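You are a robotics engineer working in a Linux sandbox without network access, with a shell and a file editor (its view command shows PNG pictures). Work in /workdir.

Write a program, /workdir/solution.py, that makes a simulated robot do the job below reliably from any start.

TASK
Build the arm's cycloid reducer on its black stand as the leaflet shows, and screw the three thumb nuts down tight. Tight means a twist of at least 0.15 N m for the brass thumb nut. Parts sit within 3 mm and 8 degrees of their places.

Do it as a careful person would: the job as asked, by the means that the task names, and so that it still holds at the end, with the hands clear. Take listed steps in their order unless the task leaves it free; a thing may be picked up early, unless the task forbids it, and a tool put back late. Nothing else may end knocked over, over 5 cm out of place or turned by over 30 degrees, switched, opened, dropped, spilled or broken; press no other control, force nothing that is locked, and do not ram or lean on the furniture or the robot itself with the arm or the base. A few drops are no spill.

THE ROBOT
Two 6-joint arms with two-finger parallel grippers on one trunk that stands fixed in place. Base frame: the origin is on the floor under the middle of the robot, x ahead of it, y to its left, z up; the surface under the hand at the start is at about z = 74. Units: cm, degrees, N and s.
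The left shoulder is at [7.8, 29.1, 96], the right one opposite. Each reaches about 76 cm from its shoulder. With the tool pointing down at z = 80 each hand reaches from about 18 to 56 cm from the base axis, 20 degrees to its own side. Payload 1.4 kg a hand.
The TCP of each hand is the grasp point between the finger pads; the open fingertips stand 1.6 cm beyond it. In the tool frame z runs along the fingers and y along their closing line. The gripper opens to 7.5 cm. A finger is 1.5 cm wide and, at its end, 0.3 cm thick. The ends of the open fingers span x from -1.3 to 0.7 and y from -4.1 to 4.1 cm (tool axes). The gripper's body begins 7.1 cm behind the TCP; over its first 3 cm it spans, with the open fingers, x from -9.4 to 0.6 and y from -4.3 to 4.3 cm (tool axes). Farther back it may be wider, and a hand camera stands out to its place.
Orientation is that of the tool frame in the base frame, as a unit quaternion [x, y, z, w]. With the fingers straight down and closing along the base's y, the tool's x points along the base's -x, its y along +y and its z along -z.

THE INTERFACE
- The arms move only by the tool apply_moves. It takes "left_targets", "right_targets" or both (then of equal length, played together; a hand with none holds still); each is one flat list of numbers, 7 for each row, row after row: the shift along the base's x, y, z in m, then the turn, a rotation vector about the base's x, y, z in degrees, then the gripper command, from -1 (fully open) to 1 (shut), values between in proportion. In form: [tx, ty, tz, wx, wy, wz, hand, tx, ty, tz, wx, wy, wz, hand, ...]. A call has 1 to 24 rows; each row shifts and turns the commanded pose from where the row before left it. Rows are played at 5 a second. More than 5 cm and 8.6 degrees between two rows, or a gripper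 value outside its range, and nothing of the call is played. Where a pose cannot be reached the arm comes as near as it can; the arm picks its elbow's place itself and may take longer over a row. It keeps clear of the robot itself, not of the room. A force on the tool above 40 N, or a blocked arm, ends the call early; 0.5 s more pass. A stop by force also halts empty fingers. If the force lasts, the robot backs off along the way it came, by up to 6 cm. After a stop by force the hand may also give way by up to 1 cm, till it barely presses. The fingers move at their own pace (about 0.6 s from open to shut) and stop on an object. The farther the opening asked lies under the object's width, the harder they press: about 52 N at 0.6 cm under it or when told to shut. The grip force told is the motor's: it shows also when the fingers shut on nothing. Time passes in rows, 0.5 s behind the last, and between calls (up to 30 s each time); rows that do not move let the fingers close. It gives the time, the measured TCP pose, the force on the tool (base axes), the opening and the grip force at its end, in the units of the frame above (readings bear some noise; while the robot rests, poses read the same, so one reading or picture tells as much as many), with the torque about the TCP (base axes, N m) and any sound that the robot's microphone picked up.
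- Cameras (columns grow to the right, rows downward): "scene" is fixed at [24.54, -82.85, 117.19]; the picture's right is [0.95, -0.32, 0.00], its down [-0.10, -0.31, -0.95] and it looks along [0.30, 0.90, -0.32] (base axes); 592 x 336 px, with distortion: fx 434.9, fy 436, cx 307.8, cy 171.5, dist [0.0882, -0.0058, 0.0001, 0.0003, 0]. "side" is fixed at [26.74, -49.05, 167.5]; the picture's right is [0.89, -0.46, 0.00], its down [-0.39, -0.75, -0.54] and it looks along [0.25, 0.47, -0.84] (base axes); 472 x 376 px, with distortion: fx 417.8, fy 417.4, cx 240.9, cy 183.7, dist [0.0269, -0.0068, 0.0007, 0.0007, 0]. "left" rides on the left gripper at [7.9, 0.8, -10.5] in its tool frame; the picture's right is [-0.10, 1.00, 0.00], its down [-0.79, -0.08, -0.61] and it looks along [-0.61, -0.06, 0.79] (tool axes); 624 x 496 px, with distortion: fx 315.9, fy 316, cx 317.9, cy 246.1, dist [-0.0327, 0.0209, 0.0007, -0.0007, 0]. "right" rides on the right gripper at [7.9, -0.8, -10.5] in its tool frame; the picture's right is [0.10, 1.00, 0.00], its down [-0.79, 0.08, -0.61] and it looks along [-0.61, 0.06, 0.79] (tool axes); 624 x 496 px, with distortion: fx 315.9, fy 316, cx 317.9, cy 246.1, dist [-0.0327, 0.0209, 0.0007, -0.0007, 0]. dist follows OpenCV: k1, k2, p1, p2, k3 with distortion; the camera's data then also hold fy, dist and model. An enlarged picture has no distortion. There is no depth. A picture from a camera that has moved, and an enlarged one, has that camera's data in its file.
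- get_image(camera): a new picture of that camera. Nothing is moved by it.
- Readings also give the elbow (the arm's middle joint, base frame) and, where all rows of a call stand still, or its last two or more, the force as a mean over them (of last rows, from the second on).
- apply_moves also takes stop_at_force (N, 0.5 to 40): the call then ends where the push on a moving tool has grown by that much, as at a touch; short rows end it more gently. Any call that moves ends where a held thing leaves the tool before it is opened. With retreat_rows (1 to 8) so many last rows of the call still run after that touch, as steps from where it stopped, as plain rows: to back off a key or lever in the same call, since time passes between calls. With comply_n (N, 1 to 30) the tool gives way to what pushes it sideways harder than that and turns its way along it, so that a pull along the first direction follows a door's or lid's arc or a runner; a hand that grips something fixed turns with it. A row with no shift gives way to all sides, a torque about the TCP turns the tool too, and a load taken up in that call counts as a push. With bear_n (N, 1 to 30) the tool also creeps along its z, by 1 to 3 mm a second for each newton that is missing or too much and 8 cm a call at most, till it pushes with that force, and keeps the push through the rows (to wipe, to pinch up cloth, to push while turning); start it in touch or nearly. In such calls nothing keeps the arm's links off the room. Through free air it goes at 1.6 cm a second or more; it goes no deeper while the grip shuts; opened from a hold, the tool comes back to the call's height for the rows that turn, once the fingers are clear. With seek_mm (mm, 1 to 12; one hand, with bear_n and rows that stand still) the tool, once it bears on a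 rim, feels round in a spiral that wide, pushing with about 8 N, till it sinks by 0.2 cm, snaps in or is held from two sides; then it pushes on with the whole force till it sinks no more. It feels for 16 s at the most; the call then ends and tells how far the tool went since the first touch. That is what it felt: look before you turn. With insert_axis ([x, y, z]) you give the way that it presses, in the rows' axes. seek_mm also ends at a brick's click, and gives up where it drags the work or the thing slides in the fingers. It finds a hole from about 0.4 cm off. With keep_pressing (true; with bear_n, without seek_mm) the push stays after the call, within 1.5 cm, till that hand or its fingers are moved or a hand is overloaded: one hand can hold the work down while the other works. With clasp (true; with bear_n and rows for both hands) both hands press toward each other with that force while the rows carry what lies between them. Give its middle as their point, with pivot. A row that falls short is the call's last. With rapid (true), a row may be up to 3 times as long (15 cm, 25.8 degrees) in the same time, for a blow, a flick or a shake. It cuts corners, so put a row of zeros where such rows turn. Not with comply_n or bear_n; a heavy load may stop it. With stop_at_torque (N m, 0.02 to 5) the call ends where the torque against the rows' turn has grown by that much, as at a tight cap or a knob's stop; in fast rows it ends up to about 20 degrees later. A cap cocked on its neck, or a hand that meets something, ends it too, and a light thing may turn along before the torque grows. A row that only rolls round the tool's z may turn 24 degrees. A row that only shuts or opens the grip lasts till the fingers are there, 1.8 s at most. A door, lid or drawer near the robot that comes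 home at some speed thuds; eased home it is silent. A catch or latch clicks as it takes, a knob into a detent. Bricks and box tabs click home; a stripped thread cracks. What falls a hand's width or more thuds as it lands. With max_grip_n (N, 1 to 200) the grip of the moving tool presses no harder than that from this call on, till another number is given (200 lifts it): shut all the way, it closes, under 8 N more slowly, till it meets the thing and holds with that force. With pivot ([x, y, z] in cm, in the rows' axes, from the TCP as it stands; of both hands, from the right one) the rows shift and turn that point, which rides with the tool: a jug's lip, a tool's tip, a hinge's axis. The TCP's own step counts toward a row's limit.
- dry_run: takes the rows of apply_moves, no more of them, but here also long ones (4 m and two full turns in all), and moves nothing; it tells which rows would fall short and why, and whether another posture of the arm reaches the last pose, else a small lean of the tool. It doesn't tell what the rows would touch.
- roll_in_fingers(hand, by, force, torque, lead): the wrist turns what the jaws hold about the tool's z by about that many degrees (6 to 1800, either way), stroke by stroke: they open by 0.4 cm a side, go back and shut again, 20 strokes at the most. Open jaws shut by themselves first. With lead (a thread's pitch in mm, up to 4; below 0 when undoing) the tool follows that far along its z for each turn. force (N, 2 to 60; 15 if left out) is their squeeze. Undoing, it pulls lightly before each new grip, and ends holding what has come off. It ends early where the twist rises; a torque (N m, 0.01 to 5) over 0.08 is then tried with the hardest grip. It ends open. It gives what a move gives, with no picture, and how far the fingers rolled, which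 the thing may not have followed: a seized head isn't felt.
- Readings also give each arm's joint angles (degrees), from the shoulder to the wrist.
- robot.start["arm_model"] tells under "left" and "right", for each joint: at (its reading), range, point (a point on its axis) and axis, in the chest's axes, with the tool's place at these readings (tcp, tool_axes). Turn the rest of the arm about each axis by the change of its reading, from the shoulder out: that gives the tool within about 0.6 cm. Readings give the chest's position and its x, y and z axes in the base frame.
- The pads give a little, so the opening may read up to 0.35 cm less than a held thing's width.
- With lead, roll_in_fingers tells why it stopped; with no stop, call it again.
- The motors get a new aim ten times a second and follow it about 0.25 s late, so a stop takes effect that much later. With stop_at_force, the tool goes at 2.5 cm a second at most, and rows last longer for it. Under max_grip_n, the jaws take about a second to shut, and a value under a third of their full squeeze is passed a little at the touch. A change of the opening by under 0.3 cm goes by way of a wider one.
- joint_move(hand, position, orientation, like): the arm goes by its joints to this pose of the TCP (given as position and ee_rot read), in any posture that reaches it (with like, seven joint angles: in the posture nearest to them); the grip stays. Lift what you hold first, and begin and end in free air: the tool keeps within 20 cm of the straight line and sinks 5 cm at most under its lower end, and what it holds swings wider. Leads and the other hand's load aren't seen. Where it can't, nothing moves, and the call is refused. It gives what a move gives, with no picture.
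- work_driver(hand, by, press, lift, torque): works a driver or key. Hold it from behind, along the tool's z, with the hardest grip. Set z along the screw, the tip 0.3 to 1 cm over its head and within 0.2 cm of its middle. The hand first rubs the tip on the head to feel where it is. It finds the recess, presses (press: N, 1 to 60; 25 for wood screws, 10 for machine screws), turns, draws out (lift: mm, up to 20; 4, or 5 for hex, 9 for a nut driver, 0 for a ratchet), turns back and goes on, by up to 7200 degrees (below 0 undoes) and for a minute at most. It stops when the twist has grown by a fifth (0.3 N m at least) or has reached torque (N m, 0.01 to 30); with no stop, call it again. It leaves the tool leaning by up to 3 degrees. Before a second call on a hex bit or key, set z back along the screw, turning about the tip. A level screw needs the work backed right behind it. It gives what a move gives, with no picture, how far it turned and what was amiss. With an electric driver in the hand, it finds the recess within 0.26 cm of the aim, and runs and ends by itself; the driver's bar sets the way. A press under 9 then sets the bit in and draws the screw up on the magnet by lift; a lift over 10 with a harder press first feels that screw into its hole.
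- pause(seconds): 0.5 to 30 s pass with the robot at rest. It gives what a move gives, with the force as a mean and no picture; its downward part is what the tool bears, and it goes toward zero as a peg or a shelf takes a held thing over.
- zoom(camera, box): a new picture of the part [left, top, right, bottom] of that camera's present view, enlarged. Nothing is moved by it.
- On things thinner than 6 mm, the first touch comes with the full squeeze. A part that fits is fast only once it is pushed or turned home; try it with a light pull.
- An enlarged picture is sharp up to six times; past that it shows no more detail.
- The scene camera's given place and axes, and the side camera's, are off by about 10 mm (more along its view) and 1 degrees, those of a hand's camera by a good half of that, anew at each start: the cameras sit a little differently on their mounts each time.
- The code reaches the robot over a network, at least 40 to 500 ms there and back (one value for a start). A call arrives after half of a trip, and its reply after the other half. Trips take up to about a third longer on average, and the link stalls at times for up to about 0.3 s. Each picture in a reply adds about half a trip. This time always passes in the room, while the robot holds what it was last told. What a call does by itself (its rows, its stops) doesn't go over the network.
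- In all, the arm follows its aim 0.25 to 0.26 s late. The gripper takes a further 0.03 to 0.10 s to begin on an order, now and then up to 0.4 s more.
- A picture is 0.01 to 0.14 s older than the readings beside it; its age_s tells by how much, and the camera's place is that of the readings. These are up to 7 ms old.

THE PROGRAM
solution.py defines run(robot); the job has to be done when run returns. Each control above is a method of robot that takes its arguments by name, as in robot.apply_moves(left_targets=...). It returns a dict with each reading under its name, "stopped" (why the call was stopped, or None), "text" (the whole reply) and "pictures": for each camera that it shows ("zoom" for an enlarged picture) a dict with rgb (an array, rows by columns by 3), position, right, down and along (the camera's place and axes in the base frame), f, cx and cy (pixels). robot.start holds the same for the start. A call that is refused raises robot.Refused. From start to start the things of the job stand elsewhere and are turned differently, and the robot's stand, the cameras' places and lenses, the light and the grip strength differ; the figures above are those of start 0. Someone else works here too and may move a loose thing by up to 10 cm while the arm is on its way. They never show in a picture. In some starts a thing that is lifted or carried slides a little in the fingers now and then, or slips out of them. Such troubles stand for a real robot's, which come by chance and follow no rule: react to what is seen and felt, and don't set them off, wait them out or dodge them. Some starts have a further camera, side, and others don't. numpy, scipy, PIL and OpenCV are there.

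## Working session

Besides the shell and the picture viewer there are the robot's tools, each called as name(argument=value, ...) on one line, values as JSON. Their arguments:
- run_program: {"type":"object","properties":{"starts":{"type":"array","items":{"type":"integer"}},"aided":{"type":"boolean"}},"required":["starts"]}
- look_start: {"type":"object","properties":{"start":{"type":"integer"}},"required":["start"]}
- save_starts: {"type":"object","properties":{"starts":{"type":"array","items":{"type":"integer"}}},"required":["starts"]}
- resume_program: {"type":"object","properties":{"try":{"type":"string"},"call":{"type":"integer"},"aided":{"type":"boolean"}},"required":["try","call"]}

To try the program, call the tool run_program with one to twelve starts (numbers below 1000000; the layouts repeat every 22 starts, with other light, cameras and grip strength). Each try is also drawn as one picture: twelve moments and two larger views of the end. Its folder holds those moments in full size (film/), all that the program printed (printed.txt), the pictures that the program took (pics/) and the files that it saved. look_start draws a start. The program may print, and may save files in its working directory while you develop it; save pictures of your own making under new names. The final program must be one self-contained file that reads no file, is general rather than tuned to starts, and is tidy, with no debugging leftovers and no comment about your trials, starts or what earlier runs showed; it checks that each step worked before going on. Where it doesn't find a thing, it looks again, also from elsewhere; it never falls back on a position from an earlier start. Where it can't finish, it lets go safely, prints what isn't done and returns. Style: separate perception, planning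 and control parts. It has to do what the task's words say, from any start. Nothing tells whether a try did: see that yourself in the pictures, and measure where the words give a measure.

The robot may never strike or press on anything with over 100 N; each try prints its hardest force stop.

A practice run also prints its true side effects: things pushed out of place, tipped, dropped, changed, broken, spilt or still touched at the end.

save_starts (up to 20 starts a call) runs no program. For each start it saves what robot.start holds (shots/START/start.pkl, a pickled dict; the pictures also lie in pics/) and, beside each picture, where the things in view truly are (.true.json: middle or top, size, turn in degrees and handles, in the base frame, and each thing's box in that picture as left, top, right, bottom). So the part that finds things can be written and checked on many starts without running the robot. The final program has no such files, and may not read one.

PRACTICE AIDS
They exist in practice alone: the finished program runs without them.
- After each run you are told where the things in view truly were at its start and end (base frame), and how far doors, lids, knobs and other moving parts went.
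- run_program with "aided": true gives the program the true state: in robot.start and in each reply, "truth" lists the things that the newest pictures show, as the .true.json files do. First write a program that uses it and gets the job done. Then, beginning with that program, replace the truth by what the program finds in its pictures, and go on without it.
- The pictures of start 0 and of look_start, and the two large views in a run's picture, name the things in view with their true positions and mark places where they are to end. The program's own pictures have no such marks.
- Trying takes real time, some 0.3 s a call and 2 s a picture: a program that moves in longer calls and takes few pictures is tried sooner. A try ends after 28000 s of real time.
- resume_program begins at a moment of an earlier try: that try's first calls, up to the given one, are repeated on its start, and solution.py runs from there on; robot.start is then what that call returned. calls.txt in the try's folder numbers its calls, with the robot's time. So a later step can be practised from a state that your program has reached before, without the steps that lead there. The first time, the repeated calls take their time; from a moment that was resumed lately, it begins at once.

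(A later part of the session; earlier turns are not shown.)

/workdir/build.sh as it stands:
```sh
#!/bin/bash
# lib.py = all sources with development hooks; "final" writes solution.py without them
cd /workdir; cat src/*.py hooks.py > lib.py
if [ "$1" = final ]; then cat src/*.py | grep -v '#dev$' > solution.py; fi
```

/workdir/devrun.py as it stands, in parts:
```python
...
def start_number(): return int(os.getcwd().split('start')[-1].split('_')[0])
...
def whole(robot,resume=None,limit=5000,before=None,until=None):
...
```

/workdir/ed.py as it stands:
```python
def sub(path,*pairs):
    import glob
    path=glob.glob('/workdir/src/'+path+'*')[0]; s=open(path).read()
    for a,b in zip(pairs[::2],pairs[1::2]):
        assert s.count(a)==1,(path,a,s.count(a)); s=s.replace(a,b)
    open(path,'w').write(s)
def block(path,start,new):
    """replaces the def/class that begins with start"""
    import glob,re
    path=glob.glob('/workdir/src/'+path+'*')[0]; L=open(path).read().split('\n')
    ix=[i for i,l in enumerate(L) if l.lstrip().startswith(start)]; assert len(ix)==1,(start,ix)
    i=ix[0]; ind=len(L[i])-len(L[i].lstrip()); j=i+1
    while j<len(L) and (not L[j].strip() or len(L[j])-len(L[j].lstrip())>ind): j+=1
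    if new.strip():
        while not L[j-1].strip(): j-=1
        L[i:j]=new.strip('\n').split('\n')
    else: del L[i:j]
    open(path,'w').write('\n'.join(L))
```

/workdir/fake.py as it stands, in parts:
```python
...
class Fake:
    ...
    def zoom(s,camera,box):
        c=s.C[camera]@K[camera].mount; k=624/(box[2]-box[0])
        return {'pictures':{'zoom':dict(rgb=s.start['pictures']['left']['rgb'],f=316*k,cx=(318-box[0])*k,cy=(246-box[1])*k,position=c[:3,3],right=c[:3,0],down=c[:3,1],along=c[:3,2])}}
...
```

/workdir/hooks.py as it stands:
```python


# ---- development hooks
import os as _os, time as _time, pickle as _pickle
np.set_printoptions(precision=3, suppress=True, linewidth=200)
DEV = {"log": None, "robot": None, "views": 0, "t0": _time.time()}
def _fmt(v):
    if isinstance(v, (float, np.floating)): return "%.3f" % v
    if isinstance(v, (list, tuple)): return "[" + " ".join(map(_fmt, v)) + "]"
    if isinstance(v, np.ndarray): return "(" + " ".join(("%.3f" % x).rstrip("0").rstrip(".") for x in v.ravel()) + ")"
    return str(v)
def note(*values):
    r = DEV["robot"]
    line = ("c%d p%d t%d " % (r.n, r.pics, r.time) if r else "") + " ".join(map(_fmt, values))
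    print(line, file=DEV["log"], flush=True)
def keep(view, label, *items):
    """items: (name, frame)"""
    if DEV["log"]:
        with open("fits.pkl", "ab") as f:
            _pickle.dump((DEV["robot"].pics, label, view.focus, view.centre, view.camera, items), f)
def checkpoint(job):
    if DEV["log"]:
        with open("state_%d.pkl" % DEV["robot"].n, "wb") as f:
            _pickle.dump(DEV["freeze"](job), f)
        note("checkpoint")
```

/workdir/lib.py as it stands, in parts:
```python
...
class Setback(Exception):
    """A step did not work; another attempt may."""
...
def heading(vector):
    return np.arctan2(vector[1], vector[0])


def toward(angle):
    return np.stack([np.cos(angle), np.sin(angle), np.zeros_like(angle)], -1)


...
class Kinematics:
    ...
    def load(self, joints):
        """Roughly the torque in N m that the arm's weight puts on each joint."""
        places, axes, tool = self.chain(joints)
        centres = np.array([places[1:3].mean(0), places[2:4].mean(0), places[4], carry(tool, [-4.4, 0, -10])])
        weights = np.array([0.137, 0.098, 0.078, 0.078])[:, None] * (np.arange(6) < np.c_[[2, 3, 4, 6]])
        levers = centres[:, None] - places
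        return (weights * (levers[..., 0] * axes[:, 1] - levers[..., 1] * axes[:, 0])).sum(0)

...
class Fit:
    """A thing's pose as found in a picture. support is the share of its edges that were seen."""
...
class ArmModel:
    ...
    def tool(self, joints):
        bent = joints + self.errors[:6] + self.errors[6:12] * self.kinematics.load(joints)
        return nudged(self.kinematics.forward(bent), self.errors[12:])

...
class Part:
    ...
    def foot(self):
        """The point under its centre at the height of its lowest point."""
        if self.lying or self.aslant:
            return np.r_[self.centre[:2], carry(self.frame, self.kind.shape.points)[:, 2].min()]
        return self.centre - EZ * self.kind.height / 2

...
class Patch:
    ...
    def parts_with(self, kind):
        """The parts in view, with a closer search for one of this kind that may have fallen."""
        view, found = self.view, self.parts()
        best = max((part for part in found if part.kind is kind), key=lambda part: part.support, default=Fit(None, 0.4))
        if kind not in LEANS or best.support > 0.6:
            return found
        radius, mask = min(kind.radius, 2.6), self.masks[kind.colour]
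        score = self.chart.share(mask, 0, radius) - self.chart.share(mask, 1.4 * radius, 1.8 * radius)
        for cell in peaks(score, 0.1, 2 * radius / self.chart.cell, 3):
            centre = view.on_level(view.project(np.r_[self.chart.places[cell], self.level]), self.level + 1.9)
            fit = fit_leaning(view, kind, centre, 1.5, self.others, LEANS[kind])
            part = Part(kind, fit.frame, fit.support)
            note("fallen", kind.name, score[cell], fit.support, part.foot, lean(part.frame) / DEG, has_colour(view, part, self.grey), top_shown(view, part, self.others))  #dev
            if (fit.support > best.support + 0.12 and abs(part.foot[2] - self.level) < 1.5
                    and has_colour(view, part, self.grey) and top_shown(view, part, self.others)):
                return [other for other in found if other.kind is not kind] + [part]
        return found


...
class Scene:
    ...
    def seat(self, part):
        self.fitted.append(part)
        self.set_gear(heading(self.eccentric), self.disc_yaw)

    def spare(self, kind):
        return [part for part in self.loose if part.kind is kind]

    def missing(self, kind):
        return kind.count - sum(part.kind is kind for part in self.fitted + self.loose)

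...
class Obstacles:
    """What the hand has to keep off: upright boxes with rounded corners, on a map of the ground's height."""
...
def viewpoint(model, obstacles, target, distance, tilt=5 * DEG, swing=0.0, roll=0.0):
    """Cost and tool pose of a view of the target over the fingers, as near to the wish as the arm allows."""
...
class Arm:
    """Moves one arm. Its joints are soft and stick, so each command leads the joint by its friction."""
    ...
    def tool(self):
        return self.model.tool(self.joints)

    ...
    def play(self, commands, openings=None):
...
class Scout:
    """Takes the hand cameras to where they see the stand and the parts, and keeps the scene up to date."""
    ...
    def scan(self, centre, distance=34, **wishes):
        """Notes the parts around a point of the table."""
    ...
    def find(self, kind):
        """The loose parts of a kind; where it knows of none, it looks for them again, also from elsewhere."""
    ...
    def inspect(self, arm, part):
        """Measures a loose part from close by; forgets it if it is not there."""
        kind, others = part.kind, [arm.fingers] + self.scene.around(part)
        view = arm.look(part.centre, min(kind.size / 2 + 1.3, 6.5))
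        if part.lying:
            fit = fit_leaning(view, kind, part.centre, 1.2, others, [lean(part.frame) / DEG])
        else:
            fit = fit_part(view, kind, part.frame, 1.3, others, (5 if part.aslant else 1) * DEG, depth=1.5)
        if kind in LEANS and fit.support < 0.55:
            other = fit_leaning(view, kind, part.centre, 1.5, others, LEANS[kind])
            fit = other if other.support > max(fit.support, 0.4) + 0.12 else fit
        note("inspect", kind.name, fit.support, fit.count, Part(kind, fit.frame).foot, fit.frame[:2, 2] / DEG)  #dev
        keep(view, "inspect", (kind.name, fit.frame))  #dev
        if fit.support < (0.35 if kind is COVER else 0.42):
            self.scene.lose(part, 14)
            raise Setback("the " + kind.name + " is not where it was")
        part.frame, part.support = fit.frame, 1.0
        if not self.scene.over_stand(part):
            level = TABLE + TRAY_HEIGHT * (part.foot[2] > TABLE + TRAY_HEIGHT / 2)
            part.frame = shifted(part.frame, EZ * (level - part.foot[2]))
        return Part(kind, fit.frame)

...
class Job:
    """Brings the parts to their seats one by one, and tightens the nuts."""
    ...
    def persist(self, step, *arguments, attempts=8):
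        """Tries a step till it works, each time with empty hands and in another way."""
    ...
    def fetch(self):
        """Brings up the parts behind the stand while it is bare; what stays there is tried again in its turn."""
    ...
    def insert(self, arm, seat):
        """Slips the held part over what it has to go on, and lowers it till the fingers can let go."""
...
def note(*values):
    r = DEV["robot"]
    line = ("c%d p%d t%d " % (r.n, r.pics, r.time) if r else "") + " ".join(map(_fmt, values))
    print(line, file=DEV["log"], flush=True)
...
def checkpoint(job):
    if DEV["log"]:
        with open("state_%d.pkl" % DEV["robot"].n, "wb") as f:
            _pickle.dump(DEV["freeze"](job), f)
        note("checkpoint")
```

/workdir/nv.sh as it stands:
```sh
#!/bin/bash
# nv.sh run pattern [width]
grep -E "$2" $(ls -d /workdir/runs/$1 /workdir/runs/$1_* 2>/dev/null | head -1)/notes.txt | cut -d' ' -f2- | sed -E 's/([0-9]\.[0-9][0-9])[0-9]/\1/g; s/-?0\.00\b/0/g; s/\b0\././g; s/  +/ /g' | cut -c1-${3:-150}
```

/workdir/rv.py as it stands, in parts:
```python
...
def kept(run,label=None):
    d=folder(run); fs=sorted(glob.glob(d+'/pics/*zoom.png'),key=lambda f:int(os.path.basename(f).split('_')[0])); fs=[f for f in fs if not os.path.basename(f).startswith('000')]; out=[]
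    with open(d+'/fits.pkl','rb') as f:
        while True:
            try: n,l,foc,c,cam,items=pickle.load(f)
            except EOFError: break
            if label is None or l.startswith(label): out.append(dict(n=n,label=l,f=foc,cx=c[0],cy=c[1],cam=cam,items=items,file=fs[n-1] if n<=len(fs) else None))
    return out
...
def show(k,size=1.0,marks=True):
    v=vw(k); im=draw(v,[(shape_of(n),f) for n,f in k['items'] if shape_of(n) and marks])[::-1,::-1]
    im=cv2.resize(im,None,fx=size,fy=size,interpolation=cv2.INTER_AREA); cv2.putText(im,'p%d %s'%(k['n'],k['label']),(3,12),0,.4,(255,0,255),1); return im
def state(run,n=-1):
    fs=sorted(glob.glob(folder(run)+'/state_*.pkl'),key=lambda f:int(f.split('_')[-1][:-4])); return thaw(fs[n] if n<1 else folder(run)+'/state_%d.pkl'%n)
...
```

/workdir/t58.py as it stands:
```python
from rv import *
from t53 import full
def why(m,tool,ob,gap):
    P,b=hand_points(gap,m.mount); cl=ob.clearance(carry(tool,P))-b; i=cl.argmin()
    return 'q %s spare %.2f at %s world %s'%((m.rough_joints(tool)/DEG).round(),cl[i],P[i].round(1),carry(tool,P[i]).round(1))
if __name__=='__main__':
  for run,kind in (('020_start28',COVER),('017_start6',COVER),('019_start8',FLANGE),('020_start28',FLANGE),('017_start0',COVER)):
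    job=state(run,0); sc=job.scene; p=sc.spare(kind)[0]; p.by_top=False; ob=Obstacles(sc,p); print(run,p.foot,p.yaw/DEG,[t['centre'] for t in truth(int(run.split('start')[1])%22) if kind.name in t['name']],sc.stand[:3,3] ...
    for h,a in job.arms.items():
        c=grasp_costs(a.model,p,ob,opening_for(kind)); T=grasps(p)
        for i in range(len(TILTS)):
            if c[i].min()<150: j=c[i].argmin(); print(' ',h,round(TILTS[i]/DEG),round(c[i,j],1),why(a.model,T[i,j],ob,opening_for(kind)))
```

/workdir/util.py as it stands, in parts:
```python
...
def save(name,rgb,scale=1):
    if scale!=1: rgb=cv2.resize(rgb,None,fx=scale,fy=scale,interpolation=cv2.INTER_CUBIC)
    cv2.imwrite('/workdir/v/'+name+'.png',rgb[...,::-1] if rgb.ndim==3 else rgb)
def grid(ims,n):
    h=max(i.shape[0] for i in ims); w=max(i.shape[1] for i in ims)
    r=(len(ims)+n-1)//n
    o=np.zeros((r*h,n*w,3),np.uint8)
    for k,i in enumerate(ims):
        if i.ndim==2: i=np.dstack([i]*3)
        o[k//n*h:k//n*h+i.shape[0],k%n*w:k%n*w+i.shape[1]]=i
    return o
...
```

```bash
cd /workdir && python - <<'E'
from ed import *
sub('36','default=Fit(None, 0.4))','default=Fit(None, 0.43))')
sub('55','max(fit.support, 0.4) + 0.12','max(fit.support, 0.43) + 0.12')
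E
./build.sh; cat > drops.py <<'E'
"""test harness: lets go of parts on the way to the stand"""
from devrun import *
def inject(job,plan):
    armed={}; play=lib.Arm.play; insert=lib.Job.insert; find=lib.Scout.find
    def p(arm,commands,openings=None):
        if 'f' not in armed: return play(arm,commands,openings)
        f=armed.pop('f'); i=int(f*(len(commands)-2)); c=np.vstack([commands]+[commands[-1:]]*3)[:i+3]; name=arm.load.kind.name
        play(arm,c,np.where(np.arange(len(c))<i,arm.opening,min(7.5,arm.load.kind.width+1.5)))
        job.robot.pause(seconds=1.5)
        r=job.robot.zoom(camera='scene',box=[60,20,540,316])
        print('DROP',name,f,arm.tool[:3,3].round(0),[(t['centre'],t.get('tilt')) for t in r.get('truth',[]) if name in t['name']]); lib.note('DROP',name,f)
        raise lib.Setback('dropped')
    def ins(self,arm,seat):
        if plan.get(seat.kind): armed['f']=plan[seat.kind].pop(0)
        try: return insert(self,arm,seat)
        finally: armed.clear()
    def fi(self,kind):
        n=job.robot.pics; scan=self.scan_stand
        def ss(k):
            scan(k); lib.checkpoint
            if not self.scene.spare(k) and job.robot.pics>n+22: raise SystemExit('not found')
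        self.scan_stand=ss
        try: return find(self,kind)
        finally: del self.scan_stand
    lib.Arm.play=p; lib.Job.insert=ins; lib.Scout.find=fi
def to_cover(job): return any(p.kind is lib.COVER for p in job.scene.fitted)
E
cat > solution.py <<'E'
import sys; sys.path.insert(0,'/workdir')
from drops import *
def run(robot):
    g=np.random.default_rng(start_number())
    def before(job):
        job.persist(job.prepare); lib.checkpoint(job); job.fetch()
        inject(job,{k:list(g.uniform(.25,1.1,n).clip(0,1).round(2)) for k,n in ((lib.DISC,2),(lib.FLANGE,2),(lib.LARGE_BEARING,1),(lib.COVER,2))})
    whole(robot,limit=2500,before=before,until=to_cover)
E
```

```text
(no output)
```

run_program(starts=[72,64,58,45,49,51], aided=true)

```text
start 72: the program ran to its end; ended at 1852 s after 742 calls; force stops 1, the hardest at 40 N; side effects: cyc flange is still touched; picture: runs/030_start72/film.png
truly, at the start (base frame, cm): eccentric cam middle [65.1, 6.3, 74.5], turned 31.0 degrees; small red bearing middle [48.5, 11.2, 74.5], turned 58.0 degrees; lobed disc middle [33.9, -9.8, 74.5], turned -6.0 degrees; bronze roller middle [40.7, -42.8, 74.9], turned -70.0 degrees; bronze roller middle [58.5, -35.6, 74.9], turned 66.0 degrees; bronze roller middle [35.7, -18.1, 74.6], turned 49.0 degrees; bronze roller middle [27.0, -21.9, 74.9], turned -101.0 degrees; bronze roller middle [35.3, -37.9, 74.9], turned -157.0 degrees; bronze roller middle [56.4, -28.2, 74.9], turned 30.0 degrees; bronze roller middle [39.1, -57.1, 74.9], turned -66.0 degrees; bronze roller middle [42.5, -48.1, 74.9], turned -144.0 degrees; output flange middle [63.9, -8.4, 76.1], turned 61.0 degrees; large black bearing middle [45.0, 2.2, 74.5], turned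 -111.0 degrees; reducer cover middle [77.3, -19.1, 75.0], turned -75.0 degrees; white spacer middle [35.6, -27.3, 74.9], turned 49.0 degrees; white spacer middle [17.2, -47.7, 74.9], turned -84.0 degrees
truly, at the end (base frame, cm): eccentric cam middle [45.4, -23.1, 80.7], turned -137.0 degrees; small red bearing middle [45.4, -23.1, 80.7], turned 14.0 degrees; lobed disc middle [45.5, -23.1, 80.7], turned -135.0 degrees; bronze roller middle [43.2, -20.6, 81.1], turned -34.0 degrees; bronze roller middle [49.0, -23.0, 81.1], turned 84.0 degrees; bronze roller middle [48.0, -20.6, 81.1], turned -83.0 degrees; bronze roller middle [43.2, -25.4, 81.1], turned -138.0 degrees; bronze roller middle [42.2, -23.0, 81.1], turned -134.0 degrees; bronze roller middle [45.6, -19.6, 81.1], turned -13.0 degrees; bronze roller middle [45.6, -26.4, 81.1], turned -19.0 degrees; bronze roller middle [48.0, -25.4, 81.1], turned -115.0 degrees; output flange middle [40.9, -33.8, 78.1], turned -115.0 degrees; large black bearing middle [45.0, 2.2, 74.5], turned -111.0 degrees; reducer cover middle [76.1, -39.2, 75.0], turned -96.0 degrees; white spacer middle [35.6, -27.3, 74.9], turned 49.0 degrees; white spacer middle [17.2, -47.7, 74.9], turned -84.0 degrees
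Setback: the fingers do not get down to the cover
DROP lobed disc 0.96 [ 47. -22.  85.] [([45.5, -23.0, 80.7], 0)]
Setback: dropped
Setback: stopped in row 4 (right hand): the force on the tool passed its limit at 40 N (the readings are from after the stop); the commanded pose is now the measured one
DROP lobed disc 0.26 [ 47. -21.  88.] [([45.5, -23.0, 80.7], 0)]
Setback: dropped
DROP output flange 0.45 [65. -7. 83.] [([58.9, -13.8, 75.9], 111)]
Setback: dropped
Setback: the output flange does not sit well in the fingers
DROP output flange 0.35 [ 48. -27.  91.] [([41.3, -33.9, 75.9], 111)]
Setback: dropped
Setback: the output flange does not sit well in the fingers
EXC SystemExit('time limit')

start 64: the program ran to its end; ended at 1734 s after 734 calls; force stops 0; side effects: none; picture: runs/030_start64/film.png
truly, at the start (base frame, cm): eccentric cam middle [43.4, 20.1, 74.5], turned 41.0 degrees; small red bearing middle [50.6, 19.4, 74.5], turned -132.0 degrees; lobed disc middle [32.9, 25.0, 74.5], turned -173.0 degrees; bronze roller middle [58.9, 17.1, 74.9], turned 91.0 degrees; bronze roller middle [57.3, -6.9, 74.9], turned -4.0 degrees; bronze roller middle [54.0, -9.4, 74.9], turned -109.0 degrees; bronze roller middle [58.9, 1.0, 74.6], turned 91.0 degrees; bronze roller middle [40.2, -4.0, 74.9], turned -51.0 degrees; bronze roller middle [54.0, -24.8, 74.9], turned 131.0 degrees; bronze roller middle [51.8, -13.4, 74.9], turned 164.0 degrees; bronze roller middle [69.3, -17.1, 74.9], turned -46.0 degrees; output flange middle [43.3, 30.4, 76.1], turned -114.0 degrees; large black bearing middle [40.0, 40.5, 74.5], turned 83.0 degrees; reducer cover middle [70.3, 19.3, 75.0], turned 74.0 degrees; white spacer middle [36.3, 19.0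, 74.9], turned 76.0 degrees; white spacer middle [57.4, -15.0, 74.9], turned -85.0 degrees
truly, at the end (base frame, cm): eccentric cam middle [48.5, 5.8, 80.7], turned -96.0 degrees; small red bearing middle [48.5, 5.8, 80.7], turned -149.0 degrees; lobed disc middle [48.6, 5.8, 80.7], turned 168.0 degrees; bronze roller middle [50.9, 3.6, 81.1], turned 74.0 degrees; bronze roller middle [48.5, 2.6, 81.1], turned 23.0 degrees; bronze roller middle [51.9, 6.0, 81.1], turned -88.0 degrees; bronze roller middle [46.1, 8.4, 81.1], turned 6.0 degrees; bronze roller middle [45.1, 6.0, 81.1], turned 170.0 degrees; bronze roller middle [46.1, 3.6, 81.1], turned -174.0 degrees; bronze roller middle [50.9, 8.4, 81.1], turned 6.0 degrees; output flange middle [48.5, 6.0, 82.6], turned -38.0 degrees; large black bearing middle [48.9, 10.7, 81.8], turned -64.0 degrees; reducer cover middle [70.3, 19.3, 75.0], turned 74.0 degrees; white spacer middle [36.3, 19.0, 74.9], turned 76.0 degrees; white spacer middle [57.4, -15.0, 74.9], turned -85.0 degrees; white spacer middle [39.1, 7.5, 74.9], turned -65.0 degrees
DROP lobed disc 1.0 [47.  7. 85.] [([48.6, 5.8, 80.7], 0)]
Setback: dropped
Setback: the fingers missed the lobed disc
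DROP lobed disc 0.69 [47.  7. 84.] [([48.6, 5.9, 80.7], 0)]
Setback: dropped
DROP output flange 0.31 [37.  4. 87.] [([31.7, 2.5, 76.1], 0)]
Setback: dropped
DROP output flange 0.52 [46.  7. 89.] [([37.3, 10.8, 75.9], 111)]
Setback: dropped
Setback: the output flange does not sit well in the fingers
Setback: the output flange is not where it was
DROP large black bearing 0.98 [47.  7. 88.] [([48.9, 10.7, 81.8], 147)]
Setback: dropped
EXC SystemExit('time limit')

start 58: the program ran to its end; ended at 1756 s after 672 calls; force stops 0; side effects: none; picture: runs/030_start58/film.png
truly, at the start (base frame, cm): eccentric cam middle [51.1, 29.9, 74.5], turned 0.0 degrees; small red bearing middle [50.4, 20.9, 74.5], turned 170.0 degrees; lobed disc middle [34.6, 5.5, 74.5], turned -4.0 degrees; bronze roller middle [59.0, -31.2, 74.9], turned 83.0 degrees; bronze roller middle [49.5, -38.7, 74.9], turned -128.0 degrees; bronze roller middle [37.6, -13.0, 74.9], turned 67.0 degrees; bronze roller middle [48.4, 5.5, 74.6], turned -90.0 degrees; bronze roller middle [46.8, -8.7, 74.9], turned -157.0 degrees; bronze roller middle [50.5, -31.8, 74.9], turned 36.0 degrees; bronze roller middle [60.2, -14.4, 74.9], turned -47.0 degrees; bronze roller middle [46.6, 2.2, 74.9], turned 19.0 degrees; output flange middle [72.2, 32.3, 76.1], turned -4.0 degrees; large black bearing middle [43.8, 38.1, 74.5], turned -110.0 degrees; reducer cover middle [75.6, 16.9, 75.0], turned 59.0 degrees; white spacer middle [59.4, -35.9, 74.9], turned -5.0 degrees; white spacer middle [36.2, -23.3, 74.9], turned 171.0 degrees
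truly, at the end (base frame, cm): eccentric cam middle [58.5, 0.8, 80.7], turned -99.0 degrees; small red bearing middle [58.5, 0.8, 80.7], turned 152.0 degrees; lobed disc middle [58.4, 0.9, 80.7], turned -38.0 degrees; bronze roller middle [56.1, -1.4, 81.1], turned 112.0 degrees; bronze roller middle [58.5, -2.4, 81.1], turned -99.0 degrees; bronze roller middle [55.1, 1.0, 81.1], turned 92.0 degrees; bronze roller middle [58.5, 4.4, 81.1], turned 81.0 degrees; bronze roller middle [60.9, 3.4, 81.1], turned -145.0 degrees; bronze roller middle [61.9, 1.0, 81.1], turned 64.0 degrees; bronze roller middle [60.9, -1.4, 81.1], turned -36.0 degrees; bronze roller middle [56.1, 3.4, 81.1], turned 27.0 degrees; output flange middle [57.2, 3.3, 83.4], turned -60.0 degrees; large black bearing middle [43.8, 38.1, 74.5], turned -110.0 degrees; reducer cover middle [75.7, 22.1, 75.0], turned 61.0 degrees; white spacer middle [59.4, -35.9, 74.9], turned -5.0 degrees; white spacer middle [36.2, -23.3, 74.9], turned 171.0 degrees
Setback: the fingers missed the eccentric cam
Setback: the eccentric cam is not where it was
DROP lobed disc 0.51 [57.  0. 89.] [([40.5, -1.7, 75.5], 159)]
Setback: dropped
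DROP lobed disc 1.0 [57.  0. 85.] [([58.2, 1.1, 81.4], 165)]
Setback: dropped
DROP output flange 0.46 [56. -1. 90.] [([42.4, 0.5, 75.9], 111)]
Setback: dropped
Setback: the output flange does not sit well in the fingers
DROP output flange 0.43 [56.  1. 91.] [([57.3, 3.4, 83.4], 3)]
Setback: dropped
Setback: the output flange cannot be taken up
Setback: the output flange cannot be taken up
Setback: the output flange cannot be taken up
Setback: the output flange cannot be taken up
Setback: the output flange cannot be taken up
EXC Setback('it does not work after several attempts')

start 45: the program ran to its end; ended at 1887 s after 796 calls; force stops 0; side effects: none; picture: runs/030_start45/film.png
truly, at the start (base frame, cm): eccentric cam middle [48.5, 13.7, 74.5], turned 53.0 degrees; small red bearing middle [41.2, -10.4, 74.5], turned 100.0 degrees; lobed disc middle [38.4, -2.9, 74.5], turned 20.0 degrees; bronze roller middle [51.1, -38.8, 74.9], turned -123.0 degrees; bronze roller middle [54.6, -16.6, 74.9], turned 21.0 degrees; bronze roller middle [70.2, -0.9, 74.9], turned 66.0 degrees; bronze roller middle [32.8, -24.6, 74.9], turned 47.0 degrees; bronze roller middle [42.9, -39.2, 74.9], turned -173.0 degrees; bronze roller middle [35.8, -21.2, 74.9], turned 4.0 degrees; bronze roller middle [68.8, -13.1, 74.9], turned -16.0 degrees; bronze roller middle [50.6, -27.6, 75.9], turned 135.0 degrees; output flange middle [41.9, 19.0, 76.1], turned -141.0 degrees; large black bearing middle [61.9, 11.2, 74.5], turned -9.0 degrees; reducer cover middle [62.5, 24.3, 75.0], turned -116.0 degrees; white spacer middle [31.4, -16.6, 74.9], turned -175.0 degrees; white spacer middle [30.9, -7.6, 74.9], turned 98.0 degrees
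truly, at the end (base frame, cm): eccentric cam middle [53.5, -4.2, 80.7], turned -94.0 degrees; small red bearing middle [53.4, -4.2, 80.7], turned 105.0 degrees; lobed disc middle [53.3, -4.2, 80.7], turned 13.0 degrees; bronze roller middle [56.9, -4.0, 81.1], turned -91.0 degrees; bronze roller middle [51.1, -6.4, 81.1], turned 33.0 degrees; bronze roller middle [51.1, -1.6, 81.1], turned 41.0 degrees; bronze roller middle [55.9, -1.6, 81.1], turned 35.0 degrees; bronze roller middle [50.1, -4.0, 81.1], turned -125.0 degrees; bronze roller middle [55.9, -6.4, 81.1], turned 15.0 degrees; bronze roller middle [53.5, -0.6, 81.1], turned 0.0 degrees; bronze roller middle [53.5, -7.4, 81.1], turned 159.0 degrees; output flange middle [53.5, -4.0, 82.6], turned -142.0 degrees; large black bearing middle [53.8, 1.2, 81.7], turned 17.0 degrees; reducer cover middle [69.1, 30.5, 75.0], turned -112.0 degrees; white spacer middle [31.4, -16.6, 74.9], turned -175.0 degrees; white spacer middle [30.9, -7.6, 74.9], turned 98.0 degrees
DROP lobed disc 0.74 [52. -5. 88.] [([49.1, -3.6, 81.3], 13)]
Setback: dropped
DROP lobed disc 0.7 [52. -5. 86.] [([53.4, -4.1, 80.7], 0)]
Setback: dropped
Setback: the fingers do not get down to the lobed disc
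Setback: the fingers do not get down to the lobed disc
DROP output flange 0.9 [52. -4. 87.] [([53.9, -3.6, 83.5], 22)]
Setback: dropped
DROP output flange 0.94 [52. -5. 87.] [([26.9, -1.4, 76.1], 0)]
Setback: dropped
DROP large black bearing 0.68 [52. -4. 91.] [([53.8, 1.2, 81.7], 148)]
Setback: dropped
Setback: the large black bearing is not where it was
EXC SystemExit('time limit')

start 49: the program ran to its end; ended at 939 s after 302 calls; force stops 0; side effects: none; picture: runs/030_start49/film.png
truly, at the start (base frame, cm): eccentric cam middle [33.5, 17.5, 74.5], turned -125.0 degrees; small red bearing middle [30.9, 1.4, 74.5], turned -41.0 degrees; lobed disc middle [62.8, 12.4, 74.5], turned -175.0 degrees; bronze roller middle [25.1, -3.9, 74.9], turned 147.0 degrees; bronze roller middle [63.4, -24.5, 74.9], turned -84.0 degrees; bronze roller middle [31.2, -21.1, 74.9], turned -129.0 degrees; bronze roller middle [52.3, -6.1, 74.9], turned -59.0 degrees; bronze roller middle [60.4, -13.6, 74.9], turned -25.0 degrees; bronze roller middle [47.2, -22.8, 75.9], turned -55.0 degrees; bronze roller middle [45.8, -6.2, 74.9], turned -97.0 degrees; bronze roller middle [52.4, -15.0, 74.9], turned 3.0 degrees; output flange middle [29.7, 9.9, 76.1], turned 64.0 degrees; large black bearing middle [48.8, 45.0, 74.5], turned -113.0 degrees; reducer cover middle [53.1, 27.6, 75.0], turned -121.0 degrees; white spacer middle [29.1, -6.8, 74.9], turned 9.0 degrees; white spacer middle [36.7, -10.4, 74.9], turned 34.0 degrees
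truly, at the end (base frame, cm): eccentric cam middle [48.5, 5.8, 80.7], turned -92.0 degrees; small red bearing middle [48.5, 5.8, 80.7], turned -19.0 degrees; lobed disc middle [41.6, 2.2, 80.7], turned -163.0 degrees; bronze roller middle [25.1, -3.9, 74.9], turned 147.0 degrees; bronze roller middle [63.4, -24.5, 74.9], turned -84.0 degrees; bronze roller middle [31.2, -21.1, 74.9], turned -129.0 degrees; bronze roller middle [52.3, -6.1, 74.9], turned -59.0 degrees; bronze roller middle [60.4, -13.6, 74.9], turned -25.0 degrees; bronze roller middle [47.2, -22.8, 75.9], turned -55.0 degrees; bronze roller middle [45.8, -6.2, 74.9], turned -97.0 degrees; bronze roller middle [52.4, -15.0, 74.9], turned 3.0 degrees; output flange middle [29.7, 9.9, 76.1], turned 64.0 degrees; large black bearing middle [48.8, 45.0, 74.5], turned -113.0 degrees; reducer cover middle [53.1, 27.6, 75.0], turned -121.0 degrees; white spacer middle [29.1, -6.8, 74.9], turned 9.0 degrees; white spacer middle [36.7, -10.4, 74.9], turned 34.0 degrees
Setback: the fingers missed the lobed disc
Setback: the lobed disc is not where it was
DROP lobed disc 0.56 [47.  4. 89.] [([41.6, 2.2, 80.7], 0)]
Setback: dropped
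EXC SystemExit('not found')

start 51: the program ran to its end; ended at 675 s after 231 calls; force stops 0; side effects: none; picture: runs/030_start51/film.png
truly, at the start (base frame, cm): eccentric cam middle [6.5, 47.8, 74.5], turned -39.0 degrees; small red bearing middle [32.9, 60.3, 74.5], turned 136.0 degrees; lobed disc middle [20.7, 44.9, 74.5], turned -147.0 degrees; bronze roller middle [65.5, 22.6, 74.9], turned 68.0 degrees; bronze roller middle [60.0, 20.6, 75.9], turned -175.0 degrees; bronze roller middle [30.2, 18.1, 74.9], turned 104.0 degrees; bronze roller middle [60.3, 29.1, 74.9], turned 163.0 degrees; bronze roller middle [32.3, 10.2, 74.9], turned -4.0 degrees; bronze roller middle [30.7, 49.4, 74.9], turned -5.0 degrees; bronze roller middle [55.2, 16.4, 75.9], turned 60.0 degrees; bronze roller middle [46.3, 13.4, 74.9], turned 137.0 degrees; output flange middle [14.1, 52.3, 76.1], turned -67.0 degrees; large black bearing middle [47.8, 51.5, 74.5], turned 17.0 degrees; reducer cover middle [41.5, 66.9, 75.0], turned 60.0 degrees; white spacer middle [27.8, 14.5, 74.9], turned 160.0 degrees; white spacer middle [68.3, 27.6, 74.9], turned -79.0 degrees
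truly, at the end (base frame, cm): eccentric cam middle [6.5, 47.8, 74.5], turned -39.0 degrees; small red bearing middle [32.9, 60.3, 74.5], turned 136.0 degrees; lobed disc middle [20.7, 44.9, 74.5], turned -147.0 degrees; bronze roller middle [65.5, 22.6, 74.9], turned 68.0 degrees; bronze roller middle [60.0, 20.6, 75.9], turned -175.0 degrees; bronze roller middle [30.2, 18.1, 74.9], turned 104.0 degrees; bronze roller middle [60.3, 29.1, 74.9], turned 163.0 degrees; bronze roller middle [32.3, 10.2, 74.9], turned -4.0 degrees; bronze roller middle [30.7, 49.4, 74.9], turned -5.0 degrees; bronze roller middle [55.2, 16.4, 75.9], turned 60.0 degrees; bronze roller middle [46.3, 13.4, 74.9], turned 137.0 degrees; output flange middle [14.1, 52.3, 76.1], turned -67.0 degrees; large black bearing middle [47.8, 51.5, 74.5], turned 17.0 degrees; reducer cover middle [41.5, 66.9, 75.0], turned 60.0 degrees; white spacer middle [27.8, 14.5, 74.9], turned 160.0 degrees; white spacer middle [68.3, 27.6, 74.9], turned -79.0 degrees
Setback: right hand out of reach, approached as far as the arm can
Setback: right hand out of reach, approached as far as the arm can
Setback: right hand out of reach, approached as far as the arm can
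Setback: right hand out of reach, approached as far as the arm can
Setback: right hand out of reach, approached as far as the arm can
Setback: right hand out of reach, approached as far as the arm can
Setback: right hand out of reach, approached as far as the arm can
Setback: right hand out of reach, approached as far as the arm can
EXC Setback('it does not work after several attempts')
```

```bash
cd /workdir; grep -n -m1 -B4 -A22 STOPPED runs/030_start51/notes.txt | cut -c1-200 | grep -v -E "left_|chest"; ./nv.sh 030_start51 'scan|SETBACK' 60 | tail -8; grep -m1 -A22 STOPPED runs/029_start24/notes.txt | cut -c1-200 | grep -E "reach|left_(pos|joint)"
```

```text
96-c100 p44 t256 scan (18 44.4 74) [[output flange (13.096 52.264 74.1) 0.708 False] [eccentric cam (5.59 47.548 74.424) 0.748 False] [bronze roller (29.767 49.574 74.015) 0.679 False]]
97-c101 p44 t261   glide left 10 miss (0.082 -0.075 -0.084 0.193 0.2 0.267) (0.155 -0.009 -0.088) F (-2.1 -8.2 -2.1)
98-c102 p45 t261 scan (28 81.2 74) []
99-c103 p45 t265   glide left 7 miss (0.284 0.243 -0.055 -0.241 -0.049 0.482) (0.069 -0.217 0.098) F (-1.1 1.9 0.6)
100:c107 p45 t284 STOPPED time: 284.4
109-right_position: [0.73, 21.06, 98.81]
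110-right_ee_rot: [-0.604, 0.753, 0.16, 0.205]
111-right_force: [-1.7, 13.4, 4.1]
112-right_ft_torque: [-0.1, 0.02, 0.02]
113-right_finger_gap: 7.5
114-right_grip_force: 0.0
115-right_joint angles: [97.8, 40.0, 0.0, 50.8, 60.8, 100.4, 17.6]
116-right_elbow: [3.4, -11.21, 116.19]
117-right hand out of reach, approached as far as the arm can: row 16 (row 16: the arm would meet the robot's body; short by 4.0 cm and 4.0 degrees)
118-right joints allow a turn about the tool's z of: [100.0, 0.0]
121-c107 p45 t284 SETBACK right hand out of reach, approached as far as the arm can
122-c107 p45 t284 checkpoint
p74 t605 scan (6.8 45.2 74) [[output flange (12.97 52.4 74.0
p75 t611 scan (43.6 30.8 74) [[brass thumb nut (54.82 39.45 
p75 t625 SETBACK right hand out of reach, approached as far 
p76 t640 scan (43.6 46.8 74) [[large black bearing (46.99 51
p77 t645 scan (18.4 43.6 74) [[output flange (12.90 52.27 74
p78 t650 scan (6.8 45.2 74) [[output flange (12.96 52.40 74.
p79 t656 scan (43.6 30.8 74) [[brass thumb nut (54.77 39.42 
p79 t674 SETBACK right hand out of reach, approached as far 
left_position: [22.2, 38.85, 79.65]
left_joint angles: [-26.9, 0.8, 0.0, 149.2, 30.3, 77.6, -73.3]
left hand out of reach, approached as far as the arm can: row 20 (row 20: the arm would meet the robot's body; short by 0.6 cm and 0.0 degrees)
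c87 p38 t214 SETBACK left hand out of reach, approached as far as the arm can
```

```bash
cd /workdir && cat > t63.py <<'E'
from rv import *
from t58 import why
job=state('030_start51',107); sc=job.scene; M={h:a.model for h,a in job.arms.items()}
print(sc.stand[:3,3],[(k.name,sc.missing(k)) for k in KINDS if sc.missing(k)],[(p.kind.name,p.foot.round(0)) for p in sc.doubtful])
print([(p.kind.name[:5],p.foot[:2].round(0).tolist()) for p in sc.loose])
ob=Obstacles(sc); mid=np.r_[sc.stand[:2,3],TABLE]
for h in HANDS:
    K=M[h].kinematics; t=mid+13*toward(heading(mid-K.base))
    print(h,t,[(round(c,1),T[:3,3].round(0).tolist()) for f in (1,1.25,1.6,2.2,3) for c,T in [viewpoint(M[h],ob,t,30*f,tilt=20*DEG,roll=90*DEG*K.side)]])
E
python t63.py; ./nv.sh 030_start51 'scan|SETBACK' 30 | head -24 | tr '\n' ';'; grep -E "^c(10[2-7]) " runs/030_start51/notes.txt | cut -c1-100
```

```text
[36.43  38.794 80.199] [('lobed disc', 1)] [('bronze roller', array([83., 44., 75.])), ('bronze roller', array([81., 38., 75.])), ('white spacer', array([65., 48., 75.])), ('bronze roller', array([82., 36., 75.]))]
[('cover', [42.0, 67.0]), ('outpu', [13.0, 52.0]), ('large', [47.0, 52.0]), ('eccen', [6.0, 48.0]), ('small', [32.0, 61.0]), ('brass', [55.0, 39.0]), ('bronz', [30.0, 18.0]), ('bronz', [32.0, 10.0]), ('brass', [64.0, 11.0]), ('brass', [25.0, 33.0]), ('bronz', [60.0, 30.0]), ('bronz', [65.0, 23.0]), ('bronz', [45.0, 13.0]), ('white', [37.0, 17.0]), ('bronz', [55.0, 17.0]), ('white', [68.0, 28.0]), ('bronz', [30.0, 50.0]), ('white', [27.0, 14.0]), ('bronz', [60.0, 21.0])]
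left [48.919 42.403 74.   ] [(np.float64(1.0), [44.0, 38.0, 93.0]), (np.float64(1.1), [41.0, 39.0, 100.0]), (np.float64(1.3), [35.0, 38.0, 108.0]), (np.float64(inf), [69.0, 34.0, 125.0]), (np.float64(inf), [79.0, 32.0, 147.0])]
right [41.689 50.683 74.   ] [(np.float64(45.4), [38.0, 36.0, 85.0]), (np.float64(9.7), [34.0, 32.0, 91.0]), (np.float64(7.7), [34.0, 26.0, 100.0]), (np.float64(7.7), [33.0, 14.0, 112.0]), (np.float64(10.6), [30.0, -8.0, 124.0])]
p23 t122 scan (48.91 42.40 74);p24 t139 scan (41.68 50.68 74);p25 t146 scan (36 9.6 74) [[br;p26 t155 scan (24.8 52 74) [[s;p27 t160 scan (51.6 27.6 74) [;p28 t165 scan (25.6 32 74) [[b;p29 t170 scan (50.8 53.6 74) [;p30 t175 scan (12.4 53.6 74) [;p31 t179 scan (35.6 69.6 74) [;p32 t186 scan (24.8 13.2 74) [;p33 t191 scan (66 28 74) [[bro;p34 t198 scan (19.6 70 74) [];p35 t204 scan (51.2 6.4 74) [[;p36 t210 scan (39.6 50.8 74) [;p37 t216 scan (-0 52.4 74) [[e;p38 t225 scan (33.2 .4 74) [];p39 t231 scan (64 61.2 74) [];p40 t235 scan (42.8 29.6 74) [;p41 t241 scan (50.8 75.6 74) [;p42 t246 scan (7.2 69.6 74) [];p43 t250 scan (-5.6 45.2 74) [;p44 t256 scan (18 44.4 74) [[o;p45 t261 scan (28 81.2 74) [];p45 t284 SETBACK right hand ou;c102 p45 t261 scan (28 81.2 74) []
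c103 p45 t265   glide left 7 miss (0.284 0.243 -0.055 -0.241 -0.049 0.482) (0.069 -0.217 0.098) F (-
c107 p45 t284 STOPPED time: 284.4
c107 p45 t284 SETBACK right hand out of reach, approached as far as the arm can
c107 p45 t284 checkpoint
```

```bash
cd /workdir && python rv.py 030_start51 26,28,44 0.7
```

```text
(no output)
```

View /workdir/v/a.png

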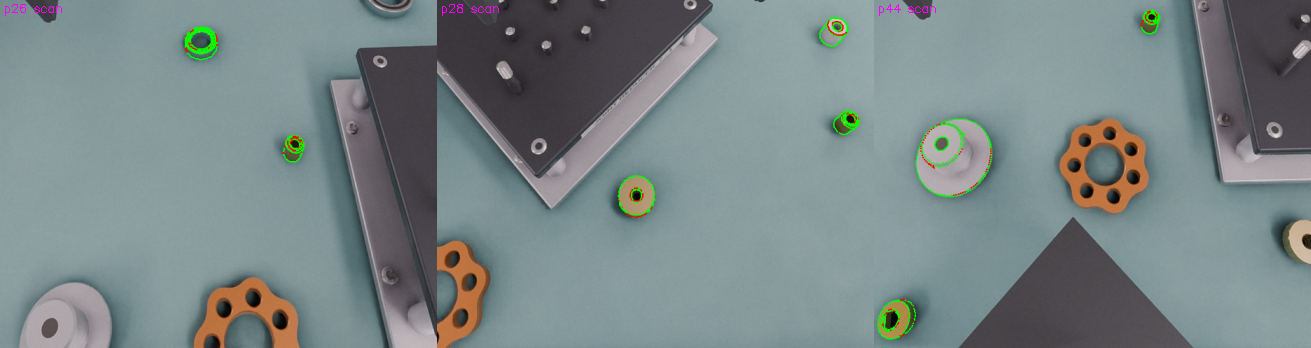

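```bash
cd /workdir && for r in 72 64 58; do ./nv.sh 030_start$r 'load output|SETBACK|set down|gripped' 110 | grep -B2 -A1 "sit well" | head -4; done; ./nv.sh 030_start64 'DROP|strays|fallen large' 110 | grep -A200 "DROP large" | grep -B3 strays | head -14;  ./nv.sh 030_start58 'DROP|strays|plan' 150 | tail -3; ./nv.sh 030_start49 'strays' 110 | head -4;  ./nv.sh 030_start45 'strays|inspect large|DROP' 110 | grep -A9 "DROP large"
```

```text
p229 t1683 gripped 2.38 (-2.81 .85 2.51)
p230 t1685 load output flange .17 0 (-.61 .69 .71) (.16 -.13 .52)
p230 t1685 SETBACK the output flange does not sit well in the fingers
p230 t1694 set down (39.37 -4.85 73.66) 109.50
p208 t1396 gripped 2.39 (-2.57 .84 2.53)
p209 t1397 load output flange .13 0 (-.37 -.21 .44) (0 0 .01)
p209 t1397 SETBACK the output flange does not sit well in the fingers
p209 t1409 set down (46.86 -40.14 73.85) 110.70
p193 t1549 gripped 2.38 (-2.68 -.92 2.75)
p194 t1551 load output flange .20 0 (-.41 -.71 .56) (-.22 .12 -.24)
p194 t1551 SETBACK the output flange does not sit well in the fingers
p194 t1566 set down (48.05 29.26 73.82) 110.99
p238 t1643 fallen large black bearing .71 .52 (50.53 10.66 81.84) 40.95 True True
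p238 t1643 fallen large black bearing .60 .06 (43.22 2.34 82.36) 46.80 True True
p238 t1643 fallen large black bearing .58 .08 (49.96 2.46 82.12) 12.90 True True
p238 t1643 strays 0 []
p238 t1643 fallen large black bearing .73 .51 (51.52 11.14 80.97) 40.95 True True
p238 t1643 fallen large black bearing .63 .05 (43.66 1.55 82.01) 37.84 True True
p238 t1643 fallen large black bearing .61 .34 (50.42 2.58 82.19) 41.00 True True
p238 t1643 strays 1.00 []
p238 t1643 fallen large black bearing .72 .35 (48.81 10.44 83.34) 40.97 True True
p238 t1643 fallen large black bearing .66 .05 (41.58 2.84 85.23) 22.78 True True
p238 t1643 fallen large black bearing .65 .49 (48.67 2.85 83.69) 40.95 True True
p238 t1643 strays 2.70 []
p239 t1655 fallen large black bearing .67 .48 (51.71 12.47 80.20) 41.67 True True
p239 t1655 fallen large black bearing .56 .48 (54.34 4.36 78.76) 58.44 True True
p210 t1751 plan output flange [[None inf False] [left inf False] [right inf False]] [[left 1.53] [right 2.52]]
p210 t1755 plan slide output flange (80.43 -16.27 74) inf 60 None None False
p210 t1755 plan output flange [[None inf False] [left inf False] [right inf False]] [[left 1.53] [right 2.66]]
p89 t653 strays 0 []
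p89 t653 strays 1.00 []
p89 t653 strays 2.70 []
p90 t675 strays 0 []
p229 t1492 DROP large black bearing .68
p240 t1583 strays 0 []
p240 t1583 strays 1.00 []
p240 t1583 strays 2.70 []
p241 t1598 strays 0 []
p241 t1598 strays 1.00 []
p241 t1598 strays 2.70 []
p271 t1815 strays 0 [[(46.75 -8.9 80.33) .57 False]]
p271 t1815 strays 1.00 []
p271 t1815 strays 2.70 []
```

```bash
cd /workdir && cat > t62.py <<'E'
from rv import *
ims=[]
for a in sys.argv[1:]:
    run,ns=a.split(':'); ks={k['n']:k for k in kept(run)}
    ims+=[show(ks[int(n)],.55) for n in ns.split(',')]
save('a',grid(ims,min(4,len(ims))))
E
./nv.sh 030_start58 'scan.*flange|fallen output flange [0-9.]+ 0.[5-9]' 130 | tail -2; python t62.py 030_start72:229,230 030_start64:209,238 030_start49:89,90 030_start45:240 030_start58:210
```

```text
p210 t1735 fallen output flange .61 .59 (80.97 -16.16 73.61) 36.54 True True
p210 t1735 scan (68.8 -8.8 74) [[brass thumb nut (68.42 -11.72 73.88) .76 False] [output flange (80.97 -16.16 73.61) .59 False]]
```

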